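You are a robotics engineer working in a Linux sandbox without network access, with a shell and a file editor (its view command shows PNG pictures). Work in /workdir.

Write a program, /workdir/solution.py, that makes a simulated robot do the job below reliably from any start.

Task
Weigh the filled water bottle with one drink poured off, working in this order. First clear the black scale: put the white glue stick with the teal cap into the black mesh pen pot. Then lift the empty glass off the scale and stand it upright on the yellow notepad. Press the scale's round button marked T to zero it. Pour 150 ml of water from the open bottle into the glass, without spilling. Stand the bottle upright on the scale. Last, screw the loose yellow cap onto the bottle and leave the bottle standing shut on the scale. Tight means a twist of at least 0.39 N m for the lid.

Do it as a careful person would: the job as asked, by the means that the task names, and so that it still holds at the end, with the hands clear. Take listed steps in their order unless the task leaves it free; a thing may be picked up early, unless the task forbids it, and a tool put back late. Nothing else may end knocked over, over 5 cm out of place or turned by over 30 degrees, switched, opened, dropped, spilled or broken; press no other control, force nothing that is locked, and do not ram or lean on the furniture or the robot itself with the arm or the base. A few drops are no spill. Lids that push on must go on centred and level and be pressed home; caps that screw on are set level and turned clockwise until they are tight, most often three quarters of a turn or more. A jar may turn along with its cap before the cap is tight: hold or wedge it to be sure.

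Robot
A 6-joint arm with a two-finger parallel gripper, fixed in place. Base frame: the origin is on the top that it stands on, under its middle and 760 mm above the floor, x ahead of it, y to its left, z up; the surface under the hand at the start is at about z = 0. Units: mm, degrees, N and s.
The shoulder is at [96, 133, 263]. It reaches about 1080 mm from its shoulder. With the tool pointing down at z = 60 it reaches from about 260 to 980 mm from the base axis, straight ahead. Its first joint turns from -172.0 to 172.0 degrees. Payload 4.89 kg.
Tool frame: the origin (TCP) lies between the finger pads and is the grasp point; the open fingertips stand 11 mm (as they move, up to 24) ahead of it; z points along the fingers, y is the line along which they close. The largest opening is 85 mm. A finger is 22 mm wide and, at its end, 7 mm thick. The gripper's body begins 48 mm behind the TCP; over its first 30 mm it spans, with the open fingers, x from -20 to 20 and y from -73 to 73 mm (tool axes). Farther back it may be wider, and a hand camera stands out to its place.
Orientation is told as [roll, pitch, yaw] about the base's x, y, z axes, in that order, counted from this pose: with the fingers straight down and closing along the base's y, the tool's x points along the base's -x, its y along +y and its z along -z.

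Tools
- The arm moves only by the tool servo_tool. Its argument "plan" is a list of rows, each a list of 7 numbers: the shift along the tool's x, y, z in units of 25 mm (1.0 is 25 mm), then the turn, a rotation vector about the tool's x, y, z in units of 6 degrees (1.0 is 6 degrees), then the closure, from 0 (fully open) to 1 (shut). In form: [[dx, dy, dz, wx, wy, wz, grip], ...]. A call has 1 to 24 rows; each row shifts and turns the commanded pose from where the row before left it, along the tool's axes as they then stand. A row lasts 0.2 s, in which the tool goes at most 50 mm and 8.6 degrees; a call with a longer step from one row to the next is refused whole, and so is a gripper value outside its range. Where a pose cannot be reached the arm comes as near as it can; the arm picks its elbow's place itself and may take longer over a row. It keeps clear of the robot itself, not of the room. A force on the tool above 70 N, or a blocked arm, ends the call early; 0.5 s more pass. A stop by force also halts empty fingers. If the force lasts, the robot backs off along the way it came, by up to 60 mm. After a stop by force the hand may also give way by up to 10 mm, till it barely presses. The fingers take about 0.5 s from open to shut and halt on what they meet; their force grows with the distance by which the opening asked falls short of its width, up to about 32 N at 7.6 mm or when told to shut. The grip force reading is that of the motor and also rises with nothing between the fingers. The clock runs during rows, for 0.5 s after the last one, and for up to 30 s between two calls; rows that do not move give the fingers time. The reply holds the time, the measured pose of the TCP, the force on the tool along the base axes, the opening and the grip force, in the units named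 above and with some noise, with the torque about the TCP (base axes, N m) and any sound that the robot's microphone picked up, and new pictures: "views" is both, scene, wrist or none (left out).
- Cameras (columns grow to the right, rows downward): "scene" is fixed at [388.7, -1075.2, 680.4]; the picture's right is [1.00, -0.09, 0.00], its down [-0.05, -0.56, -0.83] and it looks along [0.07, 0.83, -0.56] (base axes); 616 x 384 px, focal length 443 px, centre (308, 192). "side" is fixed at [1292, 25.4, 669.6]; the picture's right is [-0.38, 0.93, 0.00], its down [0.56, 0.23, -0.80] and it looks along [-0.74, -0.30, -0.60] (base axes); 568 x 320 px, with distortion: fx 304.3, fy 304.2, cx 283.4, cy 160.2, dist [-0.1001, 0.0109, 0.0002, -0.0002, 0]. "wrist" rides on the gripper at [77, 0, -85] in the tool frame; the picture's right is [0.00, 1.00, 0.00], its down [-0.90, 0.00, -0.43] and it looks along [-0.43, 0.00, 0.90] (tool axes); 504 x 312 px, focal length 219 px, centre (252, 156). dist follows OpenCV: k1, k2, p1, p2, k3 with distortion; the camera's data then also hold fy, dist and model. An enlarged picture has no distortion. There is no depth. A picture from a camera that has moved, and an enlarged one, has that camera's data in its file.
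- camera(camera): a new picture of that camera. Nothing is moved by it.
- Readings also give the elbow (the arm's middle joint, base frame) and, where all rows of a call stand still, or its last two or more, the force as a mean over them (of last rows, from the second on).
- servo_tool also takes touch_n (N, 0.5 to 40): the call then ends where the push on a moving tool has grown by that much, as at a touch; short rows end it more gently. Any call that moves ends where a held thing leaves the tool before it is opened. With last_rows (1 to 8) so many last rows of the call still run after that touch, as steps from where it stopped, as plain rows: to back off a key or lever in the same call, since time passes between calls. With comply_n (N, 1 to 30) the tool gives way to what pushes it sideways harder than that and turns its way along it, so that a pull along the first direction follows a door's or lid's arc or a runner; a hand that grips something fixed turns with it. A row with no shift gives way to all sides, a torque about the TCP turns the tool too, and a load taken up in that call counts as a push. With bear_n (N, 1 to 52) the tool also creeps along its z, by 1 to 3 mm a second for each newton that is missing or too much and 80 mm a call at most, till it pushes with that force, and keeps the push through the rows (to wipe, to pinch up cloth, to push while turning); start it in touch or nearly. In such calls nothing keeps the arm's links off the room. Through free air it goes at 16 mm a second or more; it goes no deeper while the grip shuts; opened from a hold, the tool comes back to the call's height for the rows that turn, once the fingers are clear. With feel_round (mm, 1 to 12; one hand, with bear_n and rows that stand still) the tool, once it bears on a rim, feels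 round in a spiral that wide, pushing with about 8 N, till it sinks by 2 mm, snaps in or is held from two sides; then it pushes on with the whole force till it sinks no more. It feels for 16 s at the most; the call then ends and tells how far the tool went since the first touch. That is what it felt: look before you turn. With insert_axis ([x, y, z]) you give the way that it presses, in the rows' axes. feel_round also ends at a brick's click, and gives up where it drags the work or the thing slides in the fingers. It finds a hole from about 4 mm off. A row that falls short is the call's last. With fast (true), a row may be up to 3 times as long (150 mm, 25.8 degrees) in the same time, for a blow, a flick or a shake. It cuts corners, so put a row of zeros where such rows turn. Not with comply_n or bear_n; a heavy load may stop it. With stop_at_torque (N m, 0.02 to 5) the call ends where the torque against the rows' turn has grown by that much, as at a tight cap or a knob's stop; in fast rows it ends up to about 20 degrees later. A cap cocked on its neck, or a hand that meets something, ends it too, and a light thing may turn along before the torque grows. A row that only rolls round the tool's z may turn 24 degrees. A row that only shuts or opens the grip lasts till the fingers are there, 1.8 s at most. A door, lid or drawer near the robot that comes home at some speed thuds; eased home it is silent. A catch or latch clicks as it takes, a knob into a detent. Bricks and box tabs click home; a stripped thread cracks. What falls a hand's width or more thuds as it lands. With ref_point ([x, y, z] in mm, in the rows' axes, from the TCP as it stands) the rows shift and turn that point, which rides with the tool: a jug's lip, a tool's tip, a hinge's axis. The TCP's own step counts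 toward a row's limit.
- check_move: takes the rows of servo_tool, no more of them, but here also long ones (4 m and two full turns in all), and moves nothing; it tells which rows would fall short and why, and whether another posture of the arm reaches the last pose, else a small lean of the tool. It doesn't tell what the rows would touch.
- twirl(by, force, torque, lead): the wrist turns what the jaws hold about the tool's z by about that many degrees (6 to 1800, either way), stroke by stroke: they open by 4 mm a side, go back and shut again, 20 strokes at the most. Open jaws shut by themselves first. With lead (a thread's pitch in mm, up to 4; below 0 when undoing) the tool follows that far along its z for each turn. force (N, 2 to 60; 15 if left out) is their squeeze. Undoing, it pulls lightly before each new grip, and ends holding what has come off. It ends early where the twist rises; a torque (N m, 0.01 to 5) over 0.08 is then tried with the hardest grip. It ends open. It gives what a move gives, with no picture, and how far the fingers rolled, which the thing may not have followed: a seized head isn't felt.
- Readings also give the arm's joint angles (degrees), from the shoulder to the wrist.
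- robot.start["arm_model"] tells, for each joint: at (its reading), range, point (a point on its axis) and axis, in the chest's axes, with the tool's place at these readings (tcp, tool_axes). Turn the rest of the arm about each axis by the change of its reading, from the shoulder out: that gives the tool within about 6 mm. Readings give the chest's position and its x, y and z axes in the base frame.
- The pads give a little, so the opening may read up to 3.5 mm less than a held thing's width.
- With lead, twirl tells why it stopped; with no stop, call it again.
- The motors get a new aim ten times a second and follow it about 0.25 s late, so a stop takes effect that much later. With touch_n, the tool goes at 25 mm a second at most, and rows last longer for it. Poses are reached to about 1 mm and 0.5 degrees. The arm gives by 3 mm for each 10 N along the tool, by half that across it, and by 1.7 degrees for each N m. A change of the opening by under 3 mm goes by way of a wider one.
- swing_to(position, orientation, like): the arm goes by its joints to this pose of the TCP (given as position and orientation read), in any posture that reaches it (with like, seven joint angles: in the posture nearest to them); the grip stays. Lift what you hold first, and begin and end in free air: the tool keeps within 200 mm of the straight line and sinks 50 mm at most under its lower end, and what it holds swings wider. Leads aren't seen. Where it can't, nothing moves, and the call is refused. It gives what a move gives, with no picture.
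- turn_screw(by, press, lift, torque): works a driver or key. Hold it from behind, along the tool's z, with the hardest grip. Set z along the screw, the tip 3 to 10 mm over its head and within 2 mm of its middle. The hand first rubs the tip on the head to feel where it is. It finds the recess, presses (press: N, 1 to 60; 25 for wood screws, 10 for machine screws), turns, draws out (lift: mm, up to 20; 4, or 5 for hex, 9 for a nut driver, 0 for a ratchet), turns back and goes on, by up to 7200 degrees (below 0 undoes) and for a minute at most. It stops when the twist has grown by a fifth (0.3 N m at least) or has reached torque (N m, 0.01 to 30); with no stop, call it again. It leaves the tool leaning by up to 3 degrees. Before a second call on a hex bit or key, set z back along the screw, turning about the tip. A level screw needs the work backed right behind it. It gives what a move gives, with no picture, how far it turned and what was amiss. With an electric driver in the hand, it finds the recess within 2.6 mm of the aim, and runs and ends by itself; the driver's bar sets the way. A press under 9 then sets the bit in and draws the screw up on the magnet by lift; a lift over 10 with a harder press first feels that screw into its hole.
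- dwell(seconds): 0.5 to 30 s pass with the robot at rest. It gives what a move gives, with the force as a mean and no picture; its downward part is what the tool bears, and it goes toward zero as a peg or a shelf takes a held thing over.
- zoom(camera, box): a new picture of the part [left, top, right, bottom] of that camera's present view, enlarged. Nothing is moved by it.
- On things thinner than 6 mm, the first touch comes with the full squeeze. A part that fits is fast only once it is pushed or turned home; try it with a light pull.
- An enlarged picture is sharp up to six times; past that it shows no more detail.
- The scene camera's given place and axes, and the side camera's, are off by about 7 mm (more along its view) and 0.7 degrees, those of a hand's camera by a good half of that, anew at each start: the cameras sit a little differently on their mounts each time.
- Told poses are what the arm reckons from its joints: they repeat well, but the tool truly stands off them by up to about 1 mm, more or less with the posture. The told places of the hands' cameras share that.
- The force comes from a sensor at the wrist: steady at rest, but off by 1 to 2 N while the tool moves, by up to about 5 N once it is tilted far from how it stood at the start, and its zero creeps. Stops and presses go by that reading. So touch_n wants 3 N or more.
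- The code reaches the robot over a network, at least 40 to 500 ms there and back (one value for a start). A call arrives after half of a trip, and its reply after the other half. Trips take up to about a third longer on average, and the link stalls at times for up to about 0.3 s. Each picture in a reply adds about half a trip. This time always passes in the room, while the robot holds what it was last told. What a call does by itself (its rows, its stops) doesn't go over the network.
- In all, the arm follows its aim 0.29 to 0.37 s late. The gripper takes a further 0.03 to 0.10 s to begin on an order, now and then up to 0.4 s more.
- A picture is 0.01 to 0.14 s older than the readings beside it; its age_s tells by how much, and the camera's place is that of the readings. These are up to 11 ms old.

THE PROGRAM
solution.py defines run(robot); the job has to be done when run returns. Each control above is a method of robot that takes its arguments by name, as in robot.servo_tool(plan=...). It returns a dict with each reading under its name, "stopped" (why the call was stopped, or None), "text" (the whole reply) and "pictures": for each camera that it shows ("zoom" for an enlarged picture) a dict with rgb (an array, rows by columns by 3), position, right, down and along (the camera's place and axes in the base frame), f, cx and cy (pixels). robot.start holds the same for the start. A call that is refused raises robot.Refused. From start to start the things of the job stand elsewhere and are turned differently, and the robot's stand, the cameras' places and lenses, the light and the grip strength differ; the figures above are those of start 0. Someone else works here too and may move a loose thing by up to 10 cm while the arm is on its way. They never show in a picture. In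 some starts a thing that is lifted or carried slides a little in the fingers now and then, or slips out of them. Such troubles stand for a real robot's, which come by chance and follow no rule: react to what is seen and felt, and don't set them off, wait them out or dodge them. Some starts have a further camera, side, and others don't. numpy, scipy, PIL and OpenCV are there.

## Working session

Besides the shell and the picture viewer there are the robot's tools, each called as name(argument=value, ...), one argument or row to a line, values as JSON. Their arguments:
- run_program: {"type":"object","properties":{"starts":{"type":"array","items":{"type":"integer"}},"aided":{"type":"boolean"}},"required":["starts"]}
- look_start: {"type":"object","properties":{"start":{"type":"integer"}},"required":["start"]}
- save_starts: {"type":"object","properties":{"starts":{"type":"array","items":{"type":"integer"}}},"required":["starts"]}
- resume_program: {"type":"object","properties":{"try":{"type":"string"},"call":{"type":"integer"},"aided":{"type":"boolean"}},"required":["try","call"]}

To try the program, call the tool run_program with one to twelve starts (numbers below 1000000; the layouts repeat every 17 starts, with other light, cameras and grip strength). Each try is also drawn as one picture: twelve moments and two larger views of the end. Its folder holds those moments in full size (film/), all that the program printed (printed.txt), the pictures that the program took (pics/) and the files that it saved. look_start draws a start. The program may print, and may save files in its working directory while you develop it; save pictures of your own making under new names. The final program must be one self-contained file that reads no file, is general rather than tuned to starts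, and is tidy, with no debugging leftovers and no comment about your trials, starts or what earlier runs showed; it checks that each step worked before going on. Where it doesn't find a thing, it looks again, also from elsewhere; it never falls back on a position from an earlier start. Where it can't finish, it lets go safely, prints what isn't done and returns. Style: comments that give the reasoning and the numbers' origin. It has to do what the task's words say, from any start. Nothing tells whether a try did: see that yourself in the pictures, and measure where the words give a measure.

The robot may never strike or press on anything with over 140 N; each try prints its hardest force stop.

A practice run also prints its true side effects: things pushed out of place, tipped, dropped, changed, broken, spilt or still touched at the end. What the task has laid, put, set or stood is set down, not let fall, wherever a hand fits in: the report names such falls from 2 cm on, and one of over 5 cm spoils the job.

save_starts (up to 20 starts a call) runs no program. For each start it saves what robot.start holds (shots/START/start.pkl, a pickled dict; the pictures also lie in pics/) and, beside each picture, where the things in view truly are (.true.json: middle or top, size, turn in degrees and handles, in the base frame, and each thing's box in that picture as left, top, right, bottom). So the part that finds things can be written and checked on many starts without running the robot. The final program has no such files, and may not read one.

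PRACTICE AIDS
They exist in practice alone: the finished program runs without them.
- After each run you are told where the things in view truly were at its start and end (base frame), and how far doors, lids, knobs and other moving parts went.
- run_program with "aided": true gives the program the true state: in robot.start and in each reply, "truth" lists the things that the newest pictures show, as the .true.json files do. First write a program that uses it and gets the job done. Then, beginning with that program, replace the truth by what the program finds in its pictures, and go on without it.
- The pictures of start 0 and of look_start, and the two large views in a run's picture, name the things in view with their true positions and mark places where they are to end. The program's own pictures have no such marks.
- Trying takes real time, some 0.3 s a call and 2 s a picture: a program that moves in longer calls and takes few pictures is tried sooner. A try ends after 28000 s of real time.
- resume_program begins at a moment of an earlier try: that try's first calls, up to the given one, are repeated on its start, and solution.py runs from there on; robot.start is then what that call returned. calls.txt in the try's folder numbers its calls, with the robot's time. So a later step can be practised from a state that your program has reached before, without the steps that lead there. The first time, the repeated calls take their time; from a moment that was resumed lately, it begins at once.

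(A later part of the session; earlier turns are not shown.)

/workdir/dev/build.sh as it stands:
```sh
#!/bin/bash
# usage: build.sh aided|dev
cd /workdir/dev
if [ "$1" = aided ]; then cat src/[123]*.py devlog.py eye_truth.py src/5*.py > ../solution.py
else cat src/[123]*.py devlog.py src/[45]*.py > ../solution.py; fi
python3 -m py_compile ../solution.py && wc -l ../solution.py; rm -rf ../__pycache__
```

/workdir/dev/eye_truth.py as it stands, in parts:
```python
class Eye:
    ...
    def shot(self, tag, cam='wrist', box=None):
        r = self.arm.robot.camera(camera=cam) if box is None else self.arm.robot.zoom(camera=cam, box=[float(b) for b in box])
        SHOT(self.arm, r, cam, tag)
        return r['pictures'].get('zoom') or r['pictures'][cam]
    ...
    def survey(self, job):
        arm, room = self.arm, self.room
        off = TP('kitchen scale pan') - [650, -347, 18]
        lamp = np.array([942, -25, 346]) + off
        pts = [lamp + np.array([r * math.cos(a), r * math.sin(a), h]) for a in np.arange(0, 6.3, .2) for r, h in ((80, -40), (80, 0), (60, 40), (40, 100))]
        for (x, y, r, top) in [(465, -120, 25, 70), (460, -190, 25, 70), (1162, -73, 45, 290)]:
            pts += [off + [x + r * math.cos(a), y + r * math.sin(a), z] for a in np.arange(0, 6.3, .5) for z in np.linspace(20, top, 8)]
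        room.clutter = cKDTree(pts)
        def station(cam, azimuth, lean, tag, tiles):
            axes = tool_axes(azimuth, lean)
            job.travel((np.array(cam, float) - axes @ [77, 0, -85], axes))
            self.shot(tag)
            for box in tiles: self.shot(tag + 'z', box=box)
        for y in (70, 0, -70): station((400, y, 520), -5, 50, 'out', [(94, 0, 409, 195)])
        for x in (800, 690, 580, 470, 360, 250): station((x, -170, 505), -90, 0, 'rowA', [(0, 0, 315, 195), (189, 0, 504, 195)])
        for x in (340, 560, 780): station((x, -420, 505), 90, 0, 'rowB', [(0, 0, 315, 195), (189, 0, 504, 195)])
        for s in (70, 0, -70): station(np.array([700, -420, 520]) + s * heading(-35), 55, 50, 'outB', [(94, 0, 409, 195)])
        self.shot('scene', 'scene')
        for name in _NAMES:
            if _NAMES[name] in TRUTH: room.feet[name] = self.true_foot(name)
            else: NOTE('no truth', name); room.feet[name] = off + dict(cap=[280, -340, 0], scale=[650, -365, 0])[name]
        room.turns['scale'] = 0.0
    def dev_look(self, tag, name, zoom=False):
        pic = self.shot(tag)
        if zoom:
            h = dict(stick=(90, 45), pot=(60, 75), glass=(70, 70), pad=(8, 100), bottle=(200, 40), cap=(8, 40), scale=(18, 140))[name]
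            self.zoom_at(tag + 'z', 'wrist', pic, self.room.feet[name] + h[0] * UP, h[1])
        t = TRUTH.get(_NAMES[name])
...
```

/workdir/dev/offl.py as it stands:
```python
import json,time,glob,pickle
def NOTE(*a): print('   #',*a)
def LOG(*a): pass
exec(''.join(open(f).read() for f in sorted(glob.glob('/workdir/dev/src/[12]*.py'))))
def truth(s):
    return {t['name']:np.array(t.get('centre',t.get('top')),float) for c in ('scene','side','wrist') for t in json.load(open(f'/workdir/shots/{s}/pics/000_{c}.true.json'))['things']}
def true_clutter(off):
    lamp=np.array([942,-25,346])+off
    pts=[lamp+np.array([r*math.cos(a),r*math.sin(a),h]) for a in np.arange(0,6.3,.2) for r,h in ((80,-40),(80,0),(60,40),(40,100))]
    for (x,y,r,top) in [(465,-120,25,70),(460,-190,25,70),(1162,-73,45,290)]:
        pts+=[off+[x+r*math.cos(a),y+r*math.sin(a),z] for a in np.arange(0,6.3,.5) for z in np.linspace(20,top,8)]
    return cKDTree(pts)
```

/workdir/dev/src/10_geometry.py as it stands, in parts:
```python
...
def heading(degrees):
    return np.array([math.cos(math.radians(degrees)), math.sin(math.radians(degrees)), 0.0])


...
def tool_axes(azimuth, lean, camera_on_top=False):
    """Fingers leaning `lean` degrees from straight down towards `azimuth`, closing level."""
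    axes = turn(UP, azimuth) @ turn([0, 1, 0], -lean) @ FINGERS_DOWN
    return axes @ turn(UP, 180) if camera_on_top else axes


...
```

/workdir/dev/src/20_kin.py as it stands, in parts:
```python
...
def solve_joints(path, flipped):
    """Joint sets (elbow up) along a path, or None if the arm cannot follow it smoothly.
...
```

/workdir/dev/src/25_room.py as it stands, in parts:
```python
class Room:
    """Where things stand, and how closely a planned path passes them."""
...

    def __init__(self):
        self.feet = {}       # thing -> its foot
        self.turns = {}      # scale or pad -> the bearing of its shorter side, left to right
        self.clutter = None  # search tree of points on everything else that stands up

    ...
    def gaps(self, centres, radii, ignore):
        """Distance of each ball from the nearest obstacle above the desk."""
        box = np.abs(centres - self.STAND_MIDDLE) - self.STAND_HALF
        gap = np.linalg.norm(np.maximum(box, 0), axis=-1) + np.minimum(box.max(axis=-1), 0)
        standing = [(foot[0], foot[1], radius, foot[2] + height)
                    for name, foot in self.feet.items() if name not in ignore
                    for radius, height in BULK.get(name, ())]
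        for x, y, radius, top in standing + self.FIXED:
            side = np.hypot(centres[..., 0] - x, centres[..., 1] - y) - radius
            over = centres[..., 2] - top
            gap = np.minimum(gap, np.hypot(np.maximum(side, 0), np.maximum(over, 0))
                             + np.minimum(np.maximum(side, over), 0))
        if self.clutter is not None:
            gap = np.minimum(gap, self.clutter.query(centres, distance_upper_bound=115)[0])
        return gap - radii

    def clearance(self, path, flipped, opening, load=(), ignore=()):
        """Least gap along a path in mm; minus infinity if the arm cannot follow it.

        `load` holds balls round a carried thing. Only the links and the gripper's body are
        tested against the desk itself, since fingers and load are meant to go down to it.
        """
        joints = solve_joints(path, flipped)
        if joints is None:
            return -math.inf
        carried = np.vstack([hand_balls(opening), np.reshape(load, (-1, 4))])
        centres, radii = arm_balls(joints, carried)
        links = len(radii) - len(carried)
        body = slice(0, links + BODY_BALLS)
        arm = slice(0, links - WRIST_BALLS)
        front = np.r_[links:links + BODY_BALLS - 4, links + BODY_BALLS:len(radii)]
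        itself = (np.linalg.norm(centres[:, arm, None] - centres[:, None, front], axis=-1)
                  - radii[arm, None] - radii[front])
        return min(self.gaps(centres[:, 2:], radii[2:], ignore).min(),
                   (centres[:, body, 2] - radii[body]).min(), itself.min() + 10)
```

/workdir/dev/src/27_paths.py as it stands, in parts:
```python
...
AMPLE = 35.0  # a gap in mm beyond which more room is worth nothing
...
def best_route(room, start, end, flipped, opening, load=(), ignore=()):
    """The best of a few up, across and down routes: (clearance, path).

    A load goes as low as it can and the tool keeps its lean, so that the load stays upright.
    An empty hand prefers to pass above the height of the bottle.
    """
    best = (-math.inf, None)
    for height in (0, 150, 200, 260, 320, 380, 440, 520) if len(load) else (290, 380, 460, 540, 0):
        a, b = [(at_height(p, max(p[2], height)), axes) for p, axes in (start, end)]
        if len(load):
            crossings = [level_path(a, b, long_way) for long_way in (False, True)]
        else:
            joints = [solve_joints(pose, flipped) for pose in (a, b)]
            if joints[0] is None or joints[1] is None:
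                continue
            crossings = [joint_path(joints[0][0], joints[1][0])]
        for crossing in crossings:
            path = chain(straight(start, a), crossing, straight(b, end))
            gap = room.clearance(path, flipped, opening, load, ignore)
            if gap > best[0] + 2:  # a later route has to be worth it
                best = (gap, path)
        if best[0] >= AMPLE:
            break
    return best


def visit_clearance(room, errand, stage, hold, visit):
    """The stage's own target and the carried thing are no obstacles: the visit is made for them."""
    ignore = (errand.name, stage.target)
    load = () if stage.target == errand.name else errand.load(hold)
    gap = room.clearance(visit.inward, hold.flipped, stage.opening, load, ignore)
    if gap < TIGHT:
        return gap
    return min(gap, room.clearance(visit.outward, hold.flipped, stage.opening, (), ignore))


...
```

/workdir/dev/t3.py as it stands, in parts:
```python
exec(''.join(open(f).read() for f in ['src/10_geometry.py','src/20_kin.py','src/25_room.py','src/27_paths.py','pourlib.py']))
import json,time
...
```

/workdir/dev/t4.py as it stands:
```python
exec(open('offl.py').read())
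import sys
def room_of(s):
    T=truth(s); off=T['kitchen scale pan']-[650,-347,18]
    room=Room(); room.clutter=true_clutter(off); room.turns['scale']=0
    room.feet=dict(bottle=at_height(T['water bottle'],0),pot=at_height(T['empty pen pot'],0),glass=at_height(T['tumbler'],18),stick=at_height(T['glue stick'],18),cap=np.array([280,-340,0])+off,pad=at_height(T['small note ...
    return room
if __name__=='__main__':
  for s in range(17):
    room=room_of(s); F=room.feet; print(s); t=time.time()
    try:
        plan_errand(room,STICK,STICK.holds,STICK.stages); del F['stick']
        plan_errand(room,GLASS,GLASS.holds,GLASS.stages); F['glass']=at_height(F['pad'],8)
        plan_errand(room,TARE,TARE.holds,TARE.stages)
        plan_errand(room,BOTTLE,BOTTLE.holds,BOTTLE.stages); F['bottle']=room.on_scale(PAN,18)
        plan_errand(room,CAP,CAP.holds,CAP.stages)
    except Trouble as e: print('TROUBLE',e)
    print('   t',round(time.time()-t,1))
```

View /workdir/v/m.png

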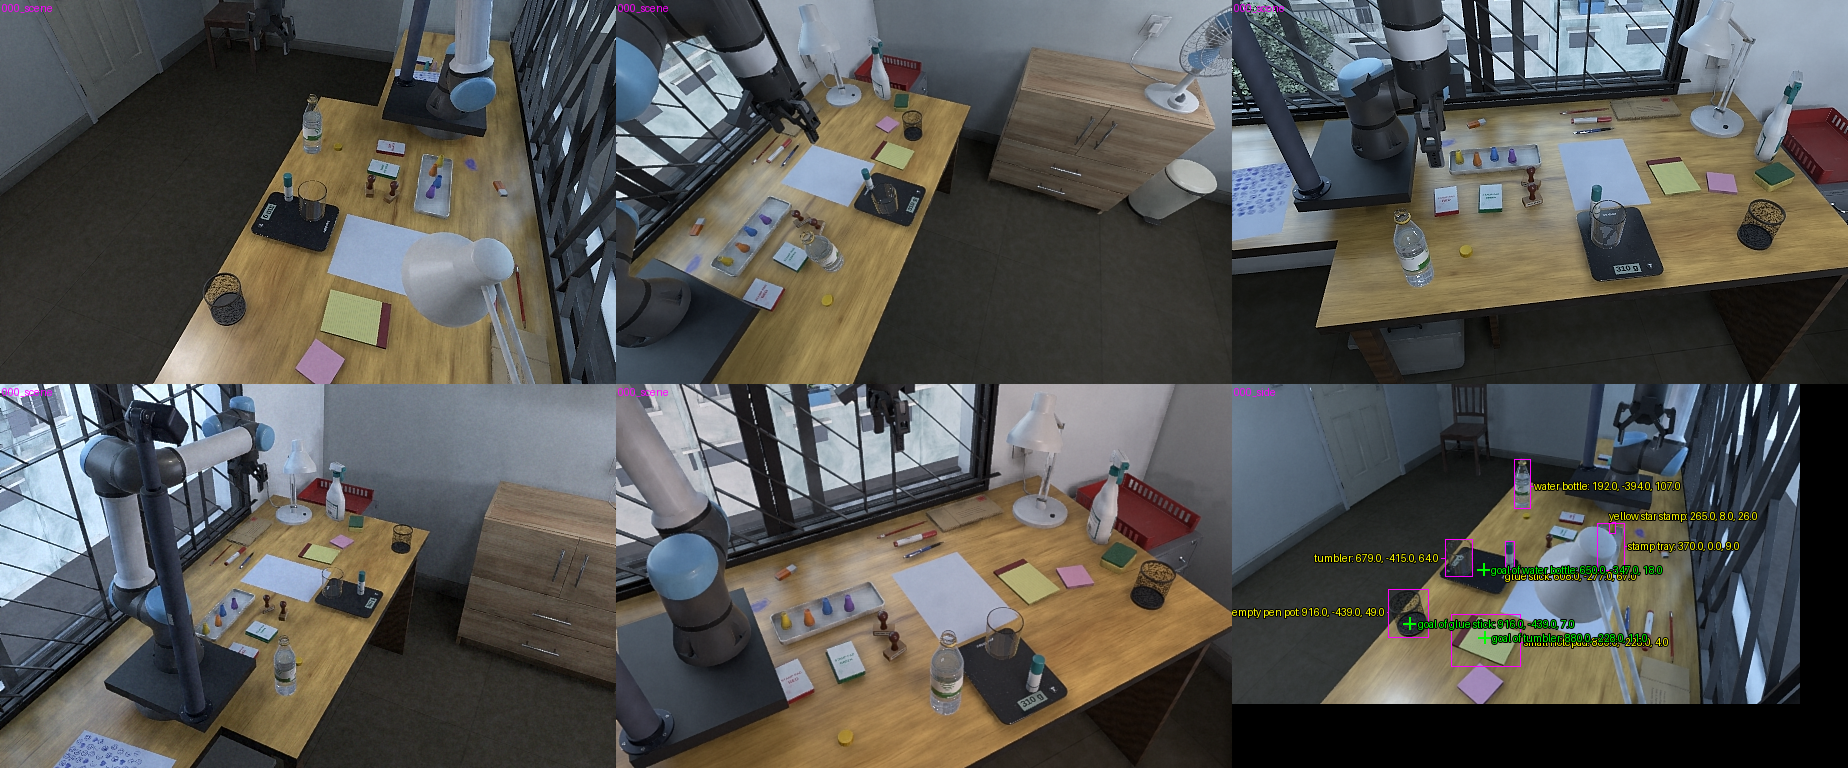

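```bash
cd /workdir/dev; python3 - <<'EOF'
s=open('src/25_room.py').read()
s=s.replace('''
    def __init__(self):
        self.feet''','''    WINDOW = 256.0  # y of the grille on the robot's left, plus the slack in the elbow's ball

    def __init__(self):
        self.feet''',1)
s=s.replace('''        standing = [(foot''','''        gap = np.minimum(gap, self.WINDOW - centres[..., 1])
        standing = [(foot''',1)
open('src/25_room.py','w').write(s)
EOF
cat > t5.py <<'EOF'
exec(open('offl.py').read())
room=Room()
def st(cam,az,lean):
    axes=tool_axes(az,lean); p=(np.array(cam,float)-axes@[77,0,-85],axes); q=solve_joints(p,False)
    print(np.round(cam),az,lean,p[0].round(),None if q is None else q[0].round(),round(room.clearance(p,False,85),1))
for s in (70,0,-70): st(np.array([520,-130,520])+s*heading(105),15,50)
for x in (720,610,500,390,280): st((x,-170,505),-90,0)
for x in (340,530,720): st((x,-420,505),90,0)
for s in (70,0,-70): st(np.array([700,-420,520])+s*heading(-35),55,50)
EOF
python3 t5.py; python3 t4.py 2>&1 | tr -s ' ' | paste -s -d' ' | sed 's/ t \([0-9.]*\) / t \1\n/g; s/# plan//g; s/False/F/g; s/True/T/g' | cut -c1-330
```

```text
[502. -62. 520.] 15 50 [613. -33. 524.] [-33. -15. 113. 137.  55. -35.] 7.8
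[ 520. -130.  520.] 15 50 [ 631. -100.  524.] [-39. -10. 109. 133.  51. -42.] 29.5
[ 538. -198.  520.] 15 50 [ 649. -168.  524.] [-45.  -4. 103. 130.  49. -48.] 63.4
[ 720 -170  505] -90 0 [ 720. -247.  420.] [-31.  28.  58.  86.  90.  59.] 136.4
[ 610 -170  505] -90 0 [ 610. -247.  420.] [-37.  13.  79.  92.  90.  53.] 123.5
[ 500 -170  505] -90 0 [ 500. -247.  420.] [-45.  -1.  94.  94.  90.  45.] 81.2
[ 390 -170  505] -90 0 [ 390. -247.  420.] [-56. -14. 106.  92.  90.  34.] 21.0
[ 280 -170  505] -90 0 [ 280. -247.  420.] [-72. -26. 114.  87.  90.  18.] -38.9
[ 340 -420  505] 90 0 [ 340. -343.  420.] [ -68.   -9.  102.   93.   90. -158.] 67.9
[ 530 -420  505] 90 0 [ 530. -343.  420.] [ -49.   10.   83.   93.   90. -139.] 98.9
[ 720 -420  505] 90 0 [ 720. -343.  420.] [ -38.   35.   48.   83.   90. -128.] 134.8
[ 757. -460.  520.] 55 50 [ 823. -366.  524.] None -inf
[ 700. -420.  520.] 55 50 [ 766. -326.  524.] [ -49.   43.   27.   54.   42. -111.] 168.4
[ 643. -380.  520.] 55 50 [ 708. -286.  524.] [ -50.   29.   51.   62.   42. -113.] 154.6
0   stick 30.5 (15, F, F, 10, 2.5) [-40, -30]   glass 34.9 (0, F, F, 14.0, 0.0) [-40, -20]   scale 34.9 (0, F, F, 0, 0) [-40]   bottle 32.8 (70, T, T, 110.0, 0) [-110, (-30, 90), -40]   cap 33.3 (0, F, F, 0, 0) [-80, 110]  t 0.8
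1   stick 27.4 (30, F, F, 10, 5.0) [80, -30]   glass 31.8 (15, F, F, 14.0, 2.5) [-40, 10]   scale 34.9 (0, F, F, 0, 0) [-40]   bottle 33.8 (70, T, T, 110.0, 0) [-70, (-10, 90), -40]   cap 33.3 (0, F, F, 0, 0) [-80, 110]  t 0.7
2   stick 30.5 (15, F, F, 10, 2.5) [20, -50]   glass 35.0 (0, F, F, 14.0, 0.0) [-50, -30]   scale 35.0 (0, F, F, 0, 0) [-50]   bottle 30.6 (70, T, T, 110.0, 0) [-90, (-20, 90), -40]   cap 33.3 (0, F, F, 0, 0) [-80, 110]  t 1.0
3   stick 20.7 (30, F, F, 10, 5.0) [-80, -30]   glass 31.8 (15, F, F, 14.0, 2.5) [-40, 10]   scale 34.9 (0, F, F, 0, 0) [-40]   bottle 33.2 (70, T, T, 110.0, 0) [-110, (-10, 90), -40]   cap 33.3 (0, F, F, 0, 0) [-80, 110]  t 1.6
4   stick 23.1 (55, T, F, 2, 9.166666666666666) [80, -10]   glass 31.8 (15, F, F, 14.0, 2.5) [-40, 10]   scale 35.0 (0, F, F, 0, 0) [-40]   bottle 29.8 (70, T, F, 110.0, 2) [100, (80, -90), 80]   cap 33.2 (0, F, F, 0, 0) [-70, 120]  t 0.9
5   stick 25.0 (45, T, F, 4, 7.5) [100, -10]   glass 31.2 (15, F, F, 14.0, 2.5) [-90, 10]   scale 34.9 (0, F, F, 0, 0) [-40]   bottle 30.2 (70, T, F, 110.0, 2) [130, (90, -90), 90]   cap 33.0 (0, F, F, 0, 0) [-80, 110]  t 1.3
6   stick 33.0 (0, F, F, 10, 0.0) [-40, -40]   glass 31.7 (15, F, F, 14.0, 2.5) [-70, 10]   scale 34.7 (0, F, F, 0, 0) [-20]   bottle 32.9 (70, T, T, 110.0, 0) [-80, (10, 90), -40]   cap 33.3 (0, F, F, 0, 0) [-80, 110]  t 0.8
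7   stick 15.2 (15, F, F, 10, 2.5) [170, -30]   glass 31.8 (15, F, F, 14.0, 2.5) [-70, 10]   scale 34.9 (0, F, F, 0, 0) [-40]   bottle 33.1 (70, T, T, 110.0, 0) [-80, (-20, 90), -40]   cap 33.3 (0, F, F, 0, 0) [-80, 110]  t 1.8
8   stick 33.0 (0, F, F, 10, 0.0) [-50, -40]   glass 32.5 (15, F, F, 14.0, 2.5) [-40, -30]   scale 8.4 (0, F, F, 0, 0) [-40]   bottle 32.6 (70, T, T, 110.0, 0) [-60, (-20, -90), -40]   cap 33.3 (0, F, F, 0, 0) [-80, 110]  t 0.8
9   stick 25.0 (45, T, F, 4, 7.5) [100, -10]   glass 30.8 (15, F, F, 14.0, 2.5) [-120, 10]   scale 34.9 (0, F, F, 0, 0) [-40]   bottle 30.2 (70, T, F, 110.0, 2) [130, (90, -90), 90]   cap 33.0 (0, F, F, 0, 0) [-80, 110]  t 1.3
10   stick 33.0 (0, F, F, 10, 0.0) [-40, -30]   glass 31.6 (15, F, F, 14.0, 2.5) [-50, 20]   scale 34.8 (0, F, F, 0, 0) [-60]   bottle 29.0 (80, T, T, 110.0, 3) [-80, (10, -90), -40]   cap 33.0 (0, F, F, 0, 0) [-80, 110]  t 2.1
11   stick 33.0 (0, F, F, 10, 0.0) [10, -40]   glass 35.0 (0, F, F, 14.0, 0.0) [-50, -30]   scale 32.6 (0, F, F, 0, 0) [-20]   bottle 31.7 (70, T, T, 110.0, 0) [-70, (-30, -90), -40]   cap 33.3 (0, F, F, 0, 0) [-80, 110]  t 0.9
12   stick 30.5 (15, F, F, 10, 2.5) [-10, -40]   glass 31.8 (15, F, F, 14.0, 2.5) [-50, 10]   scale 34.9 (0, F, F, 0, 0) [-40]   bottle 33.8 (70, T, T, 110.0, 0) [-70, (-10, 90), -40]   cap 33.3 (0, F, F, 0, 0) [-80, 110]  t 0.7
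13   stick 30.5 (15, F, F, 10, 2.5) [-40, -40]   glass 31.8 (15, F, F, 14.0, 2.5) [-40, 10]   scale 34.9 (0, F, F, 0, 0) [-40]   bottle 33.1 (70, T, T, 110.0, 0) [-90, (-20, 90), -40]   cap 33.3 (0, F, F, 0, 0) [-80, 110]  t 1.0
14   stick 29.3 (30, F, F, 10, 5.0) [-50, -20]   glass 31.8 (15, F, F, 14.0, 2.5) [-50, 10]   scale 34.9 (0, F, F, 0, 0) [-40]   bottle 33.7 (70, T, T, 110.0, 0) [-60, (-10, 90), -40]   cap 33.0 (0, F, F, 0, 0) [-80, 110]  t 1.0
15   stick 28.8 (0, F, F, 10, 0.0) [20, -40]   glass 31.5 (15, F, F, 14.0, 2.5) [-40, 20]   scale 34.6 (0, F, F, 0, 0) [-10]   bottle 31.5 (70, T, T, 110.0, 0) [-80, (10, -90), -40]   cap 33.3 (0, F, F, 0, 0) [-80, 110]  t 2.0
16   stick 33.0 (0, F, F, 10, 0.0) [-30, -40]   glass 31.5 (15, F, F, 14.0, 2.5) [-50, 20]   scale 14.3 (0, F, F, 0, 0) [-50]   bottle 29.1 (70, T, F, 110.0, 2) [80, (50, -90), 80]   cap 33.3 (0, F, F, 0, 0) [-80, 110]  t 1.6
```

```bash
cd /workdir/dev; python3 - <<'EOF'
s=open('src/25_room.py').read()
s=s.replace("WINDOW = 256.0  # y of the grille on the robot's left, plus the slack in the elbow's ball","WINDOW = 250.0  # y of the window's grille, which the elbow nears when the arm folds back")
s=s.replace('''    def clearance(self, path, flipped, opening, load=(), ignore=()):
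        """Least gap along a path in mm; minus infinity if the arm cannot follow it.
''','''    def clearance(self, path, flipped, opening, load=(), ignore=()):
        """Least gap at each pose of a path in mm; minus infinity if the arm cannot follow it.
''')
s=s.replace("            return -math.inf\n        carried","            return np.array([-math.inf])\n        carried")
s=s.replace('''        return min(self.gaps(centres[:, 2:], radii[2:], ignore).min(),
                   (centres[:, body, 2] - radii[body]).min(), itself.min() + 10)
''','''        return np.min([self.gaps(centres[:, 2:], radii[2:], ignore).min(axis=1),
                       (centres[:, body, 2] - radii[body]).min(axis=1),
                       itself.min(axis=(1, 2)) + 10], axis=0)
''')
open('src/25_room.py','w').write(s)
s=open('src/27_paths.py').read()
s=s.replace("    best = (-math.inf, None)\n    for height in (0, 150","    best, best_merit = (-math.inf, None), -math.inf\n    for height in (0, 150")
s=s.replace('''            gap = room.clearance(path, flipped, opening, load, ignore)
            if gap > best[0] + 2:  # a later route has to be worth it
                best = (gap, path)
''','''            gaps = np.minimum(room.clearance(path, flipped, opening, load, ignore), AMPLE)
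            # All routes share their ends, which may be the tightest places; so the mean counts too.
            merit = gaps.min() + gaps.mean()
            if merit > best_merit + 3:  # a later route has to be worth it
                best, best_merit = (gaps.min(), path), merit
''')
s=s.replace("    gap = room.clearance(visit.inward, hold.flipped, stage.opening, load, ignore)\n","    gap = room.clearance(visit.inward, hold.flipped, stage.opening, load, ignore).min()\n")
s=s.replace("    return min(gap, room.clearance(visit.outward, hold.flipped, stage.opening, (), ignore))","    return min(gap, room.clearance(visit.outward, hold.flipped, stage.opening, (), ignore).min())")
open('src/27_paths.py','w').write(s)
s=open('eye_truth.py').read()
a=s.index("        for y in (70, 0, -70)"); b=s.index("        self.shot('scene', 'scene')\n        for name")
s=s[:a]+'''        room.turns['scale'] = 0.0
        for x in (300, 410, 520, 630, 740): station((x, -420, 505), 90, 0, 'rowB', [(0, 0, 315, 195), (189, 0, 504, 195)])
        for s in (0, -60, -120): station(np.array([700, -420, 520]) + s * heading(-35), 55, 50, 'outB', [(94, 0, 409, 195)])
        for s in (-60, 0, 60): station(np.array([545, -220, 520]) + s * heading(110), 20, 50, 'out', [(94, 0, 409, 195)])
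        for x in (720, 610, 500): station((x, -170, 505), -90, 0, 'rowA', [(0, 0, 315, 195), (189, 0, 504, 195)])
'''+s[b:]
open('eye_truth.py','w').write(s)
EOF
cat > t5.py <<'EOF'
exec(open('offl.py').read())
room=Room()
def st(cam,az,lean):
    axes=tool_axes(az,lean); p=(np.array(cam,float)-axes@[77,0,-85],axes); q=solve_joints(p,False)
    print(np.round(cam),az,lean,p[0].round(),None if q is None else q[0].round(),room.clearance(p,False,85).round())
for x in (300, 410, 520, 630, 740): st((x, -420, 505), 90, 0)
for s in (0, -60, -120): st(np.array([700, -420, 520]) + s * heading(-35), 55, 50)
for s in (-60, 0, 60): st(np.array([545, -220, 520]) + s * heading(110), 20, 50)
for x in (720, 610, 500): st((x, -170, 505), -90, 0)
EOF
python3 t5.py; python3 t4.py | grep -c TROUBLE; ./build.sh aided
```

```text
[ 300 -420  505] 90 0 [ 300. -343.  420.] [ -74.  -13.  105.   92.   90. -164.] [47.]
[ 410 -420  505] 90 0 [ 410. -343.  420.] [ -60.   -3.   96.   94.   90. -150.] [91.]
[ 520 -420  505] 90 0 [ 520. -343.  420.] [ -50.    9.   84.   93.   90. -140.] [96.]
[ 630 -420  505] 90 0 [ 630. -343.  420.] [ -43.   22.   67.   89.   90. -133.] [138.]
[ 740 -420  505] 90 0 [ 740. -343.  420.] [ -37.   38.   42.   80.   90. -127.] [134.]
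[ 700. -420.  520.] 55 50 [ 766. -326.  524.] [ -49.   43.   27.   54.   42. -111.] [168.]
[ 651. -386.  520.] 55 50 [ 717. -292.  524.] [ -50.   30.   48.   61.   42. -112.] [162.]
[ 602. -351.  520.] 55 50 [ 667. -257.  524.] [ -51.   21.   62.   64.   43. -114.] [122.]
[ 566. -276.  520.] 20 50 [ 673. -237.  524.] [-49.   5.  92. 120.  44. -59.] [94.]
[ 545. -220.  520.] 20 50 [ 653. -181.  524.] [-46.  -2.  99. 123.  45. -56.] [72.]
[ 524. -164.  520.] 20 50 [ 632. -124.  524.] [-43.  -8. 105. 126.  47. -52.] [36.]
[ 720 -170  505] -90 0 [ 720. -247.  420.] [-31.  28.  58.  86.  90.  59.] [136.]
[ 610 -170  505] -90 0 [ 610. -247.  420.] [-37.  13.  79.  92.  90.  53.] [123.]
[ 500 -170  505] -90 0 [ 500. -247.  420.] [-45.  -1.  94.  94.  90.  45.] [75.]
0
966 ../solution.py
```

run_program(
  starts=[0,1],
  aided=true,
)

```text
start 0: the program ran to its end; ended at 63 s after 70 calls; force stops 0; side effects: none; picture: runs/012_start0/film.png
truly, at the start (base frame, mm): glue stick middle [608.0, -277.0, 67.0], turned 17.0 degrees; empty pen pot middle [916.0, -439.0, 49.0], turned -174.0 degrees; tumbler middle [679.0, -415.0, 64.0], turned -112.0 degrees; small notepad middle [880.0, -228.0, 4.0], turned 179.0 degrees; kitchen scale tare button middle [705.0, -451.0, 19.0], slid to -0.0 (shut 0.0, open 2.0); water bottle middle [192.0, -394.0, 107.0], turned 92.0 degrees; kitchen scale pan top [650.0, -347.0, 18.0], turned 0.0 degrees; purple flower stamp middle [421.0, -8.0, 26.0], turned 75.0 degrees; blue moon stamp middle [369.0, 8.0, 26.0], turned 50.0 degrees; orange sun stamp middle [317.0, -8.0, 26.0], turned 25.0 degrees; thank you stamp middle [465.0, -120.0, 35.0], turned -27.0 degrees; stamp tray middle [370.0, 0.0, 9.0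], turned 0.0 degrees; yellow star stamp middle [265.0, 8.0, 26.0], turned 0.0 degrees
truly, at the end (base frame, mm): glue stick middle [916.0, -439.0, 53.0], turned 13.0 degrees; empty pen pot middle [916.0, -439.0, 49.0], turned -174.0 degrees; tumbler middle [679.0, -415.0, 64.0], turned -112.0 degrees; small notepad middle [880.0, -228.0, 4.0], turned 179.0 degrees; kitchen scale tare button middle [705.0, -451.0, 19.0], slid to -0.0 (shut 0.0, open 2.0); water bottle middle [192.0, -394.0, 107.0], turned 92.0 degrees; kitchen scale pan top [650.0, -347.0, 18.0], turned 0.0 degrees; sticky notes middle [1000.0, -185.0, 5.0], turned -17.0 degrees; kitchen scale middle [650.0, -365.0, 9.0], turned 0.0 degrees; sponge middle [1150.0, -190.0, 16.0]; spray bottle trigger middle [1172.0, -102.0, 225.0], turned to -0.0 degrees (shut 0.0, open 20.0); blank sheet middle [675.0, -85.0, 0.0], its own corners [[570.0, -233.0, 0.0], [780.0, -234.0, 0.0], [780.0, 63.0, 0.0], [570.0, 63.0, 0.0]], 100% lying open
truly, parts that move: kitchen scale tare button slides from 0 (shut) to 2 (open) mm: -0 at the start, -0 to -0 on the way, -0 at the end; spray bottle trigger turns from 0 (shut) to 20 (open) degrees: -0 at the start, -0 to -0 on the way, -0 at the end
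Not done: the arm was stopped: stopped in row 12: the held thing left the tool; the commanded pose is now the measured one

start 1: the program ran to its end; ended at 330 s after 202 calls; force stops 0; side effects: none; picture: runs/012_start1/film.png
truly, at the start (base frame, mm): glue stick middle [582.0, -413.0, 67.0], turned -108.0 degrees; empty pen pot middle [949.0, -427.0, 49.0], turned 53.0 degrees; tumbler middle [613.0, -329.0, 64.0], turned -73.0 degrees; small notepad middle [875.0, -135.0, 4.0], turned 3.0 degrees; kitchen scale tare button middle [705.0, -451.0, 19.0], slid to -0.0 (shut 0.0, open 2.0); water bottle middle [314.0, -426.0, 107.0], turned 149.0 degrees; kitchen scale pan top [650.0, -347.0, 18.0], turned 0.0 degrees; lid middle [280.0, -340.0, 7.0], turned 0.0 degrees
truly, at the end (base frame, mm): glue stick middle [948.0, -426.0, 53.0], turned 143.0 degrees; empty pen pot middle [949.0, -427.0, 49.0], turned 53.0 degrees; tumbler middle [875.0, -135.0, 54.0], turned -23.0 degrees; small notepad middle [875.0, -135.0, 4.0], turned 3.0 degrees; kitchen scale tare button middle [705.0, -451.0, 19.0], slid to -0.0 (shut 0.0, open 2.0); water bottle middle [657.0, -349.0, 125.0], turned 131.0 degrees; kitchen scale pan top [650.0, -347.0, 18.0], turned 0.0 degrees; lid middle [657.0, -349.0, 228.0], turned -123.0 degrees; kitchen scale middle [650.0, -365.0, 9.0], turned 0.0 degrees; well done stamp middle [460.0, -190.0, 35.0], turned 14.0 degrees; blank sheet middle [675.0, -85.0, 0.0], its own corners [[570.0, -233.0, 0.0], [780.0, -234.0, 0.0], [780.0, 63.0, 0.0], [570.0, 63.0, 0.0]], 100% lying open; thank you stamp middle [465.0, -120.0, 35.0], turned -27.0 degrees
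truly, parts that move: kitchen scale tare button slides from 0 (shut) to 2 (open) mm: -0 at the start, -0 to 1.6 on the way, -0 at the end; spray bottle trigger turns from 0 (shut) to 20 (open) degrees: -0 at the start, -0 to -0 on the way, -0 at the end; desk lamp switch slides from 0 (shut) to 2 (open) mm: -0 at the start, -0 to -0 on the way, -0 at the end
```

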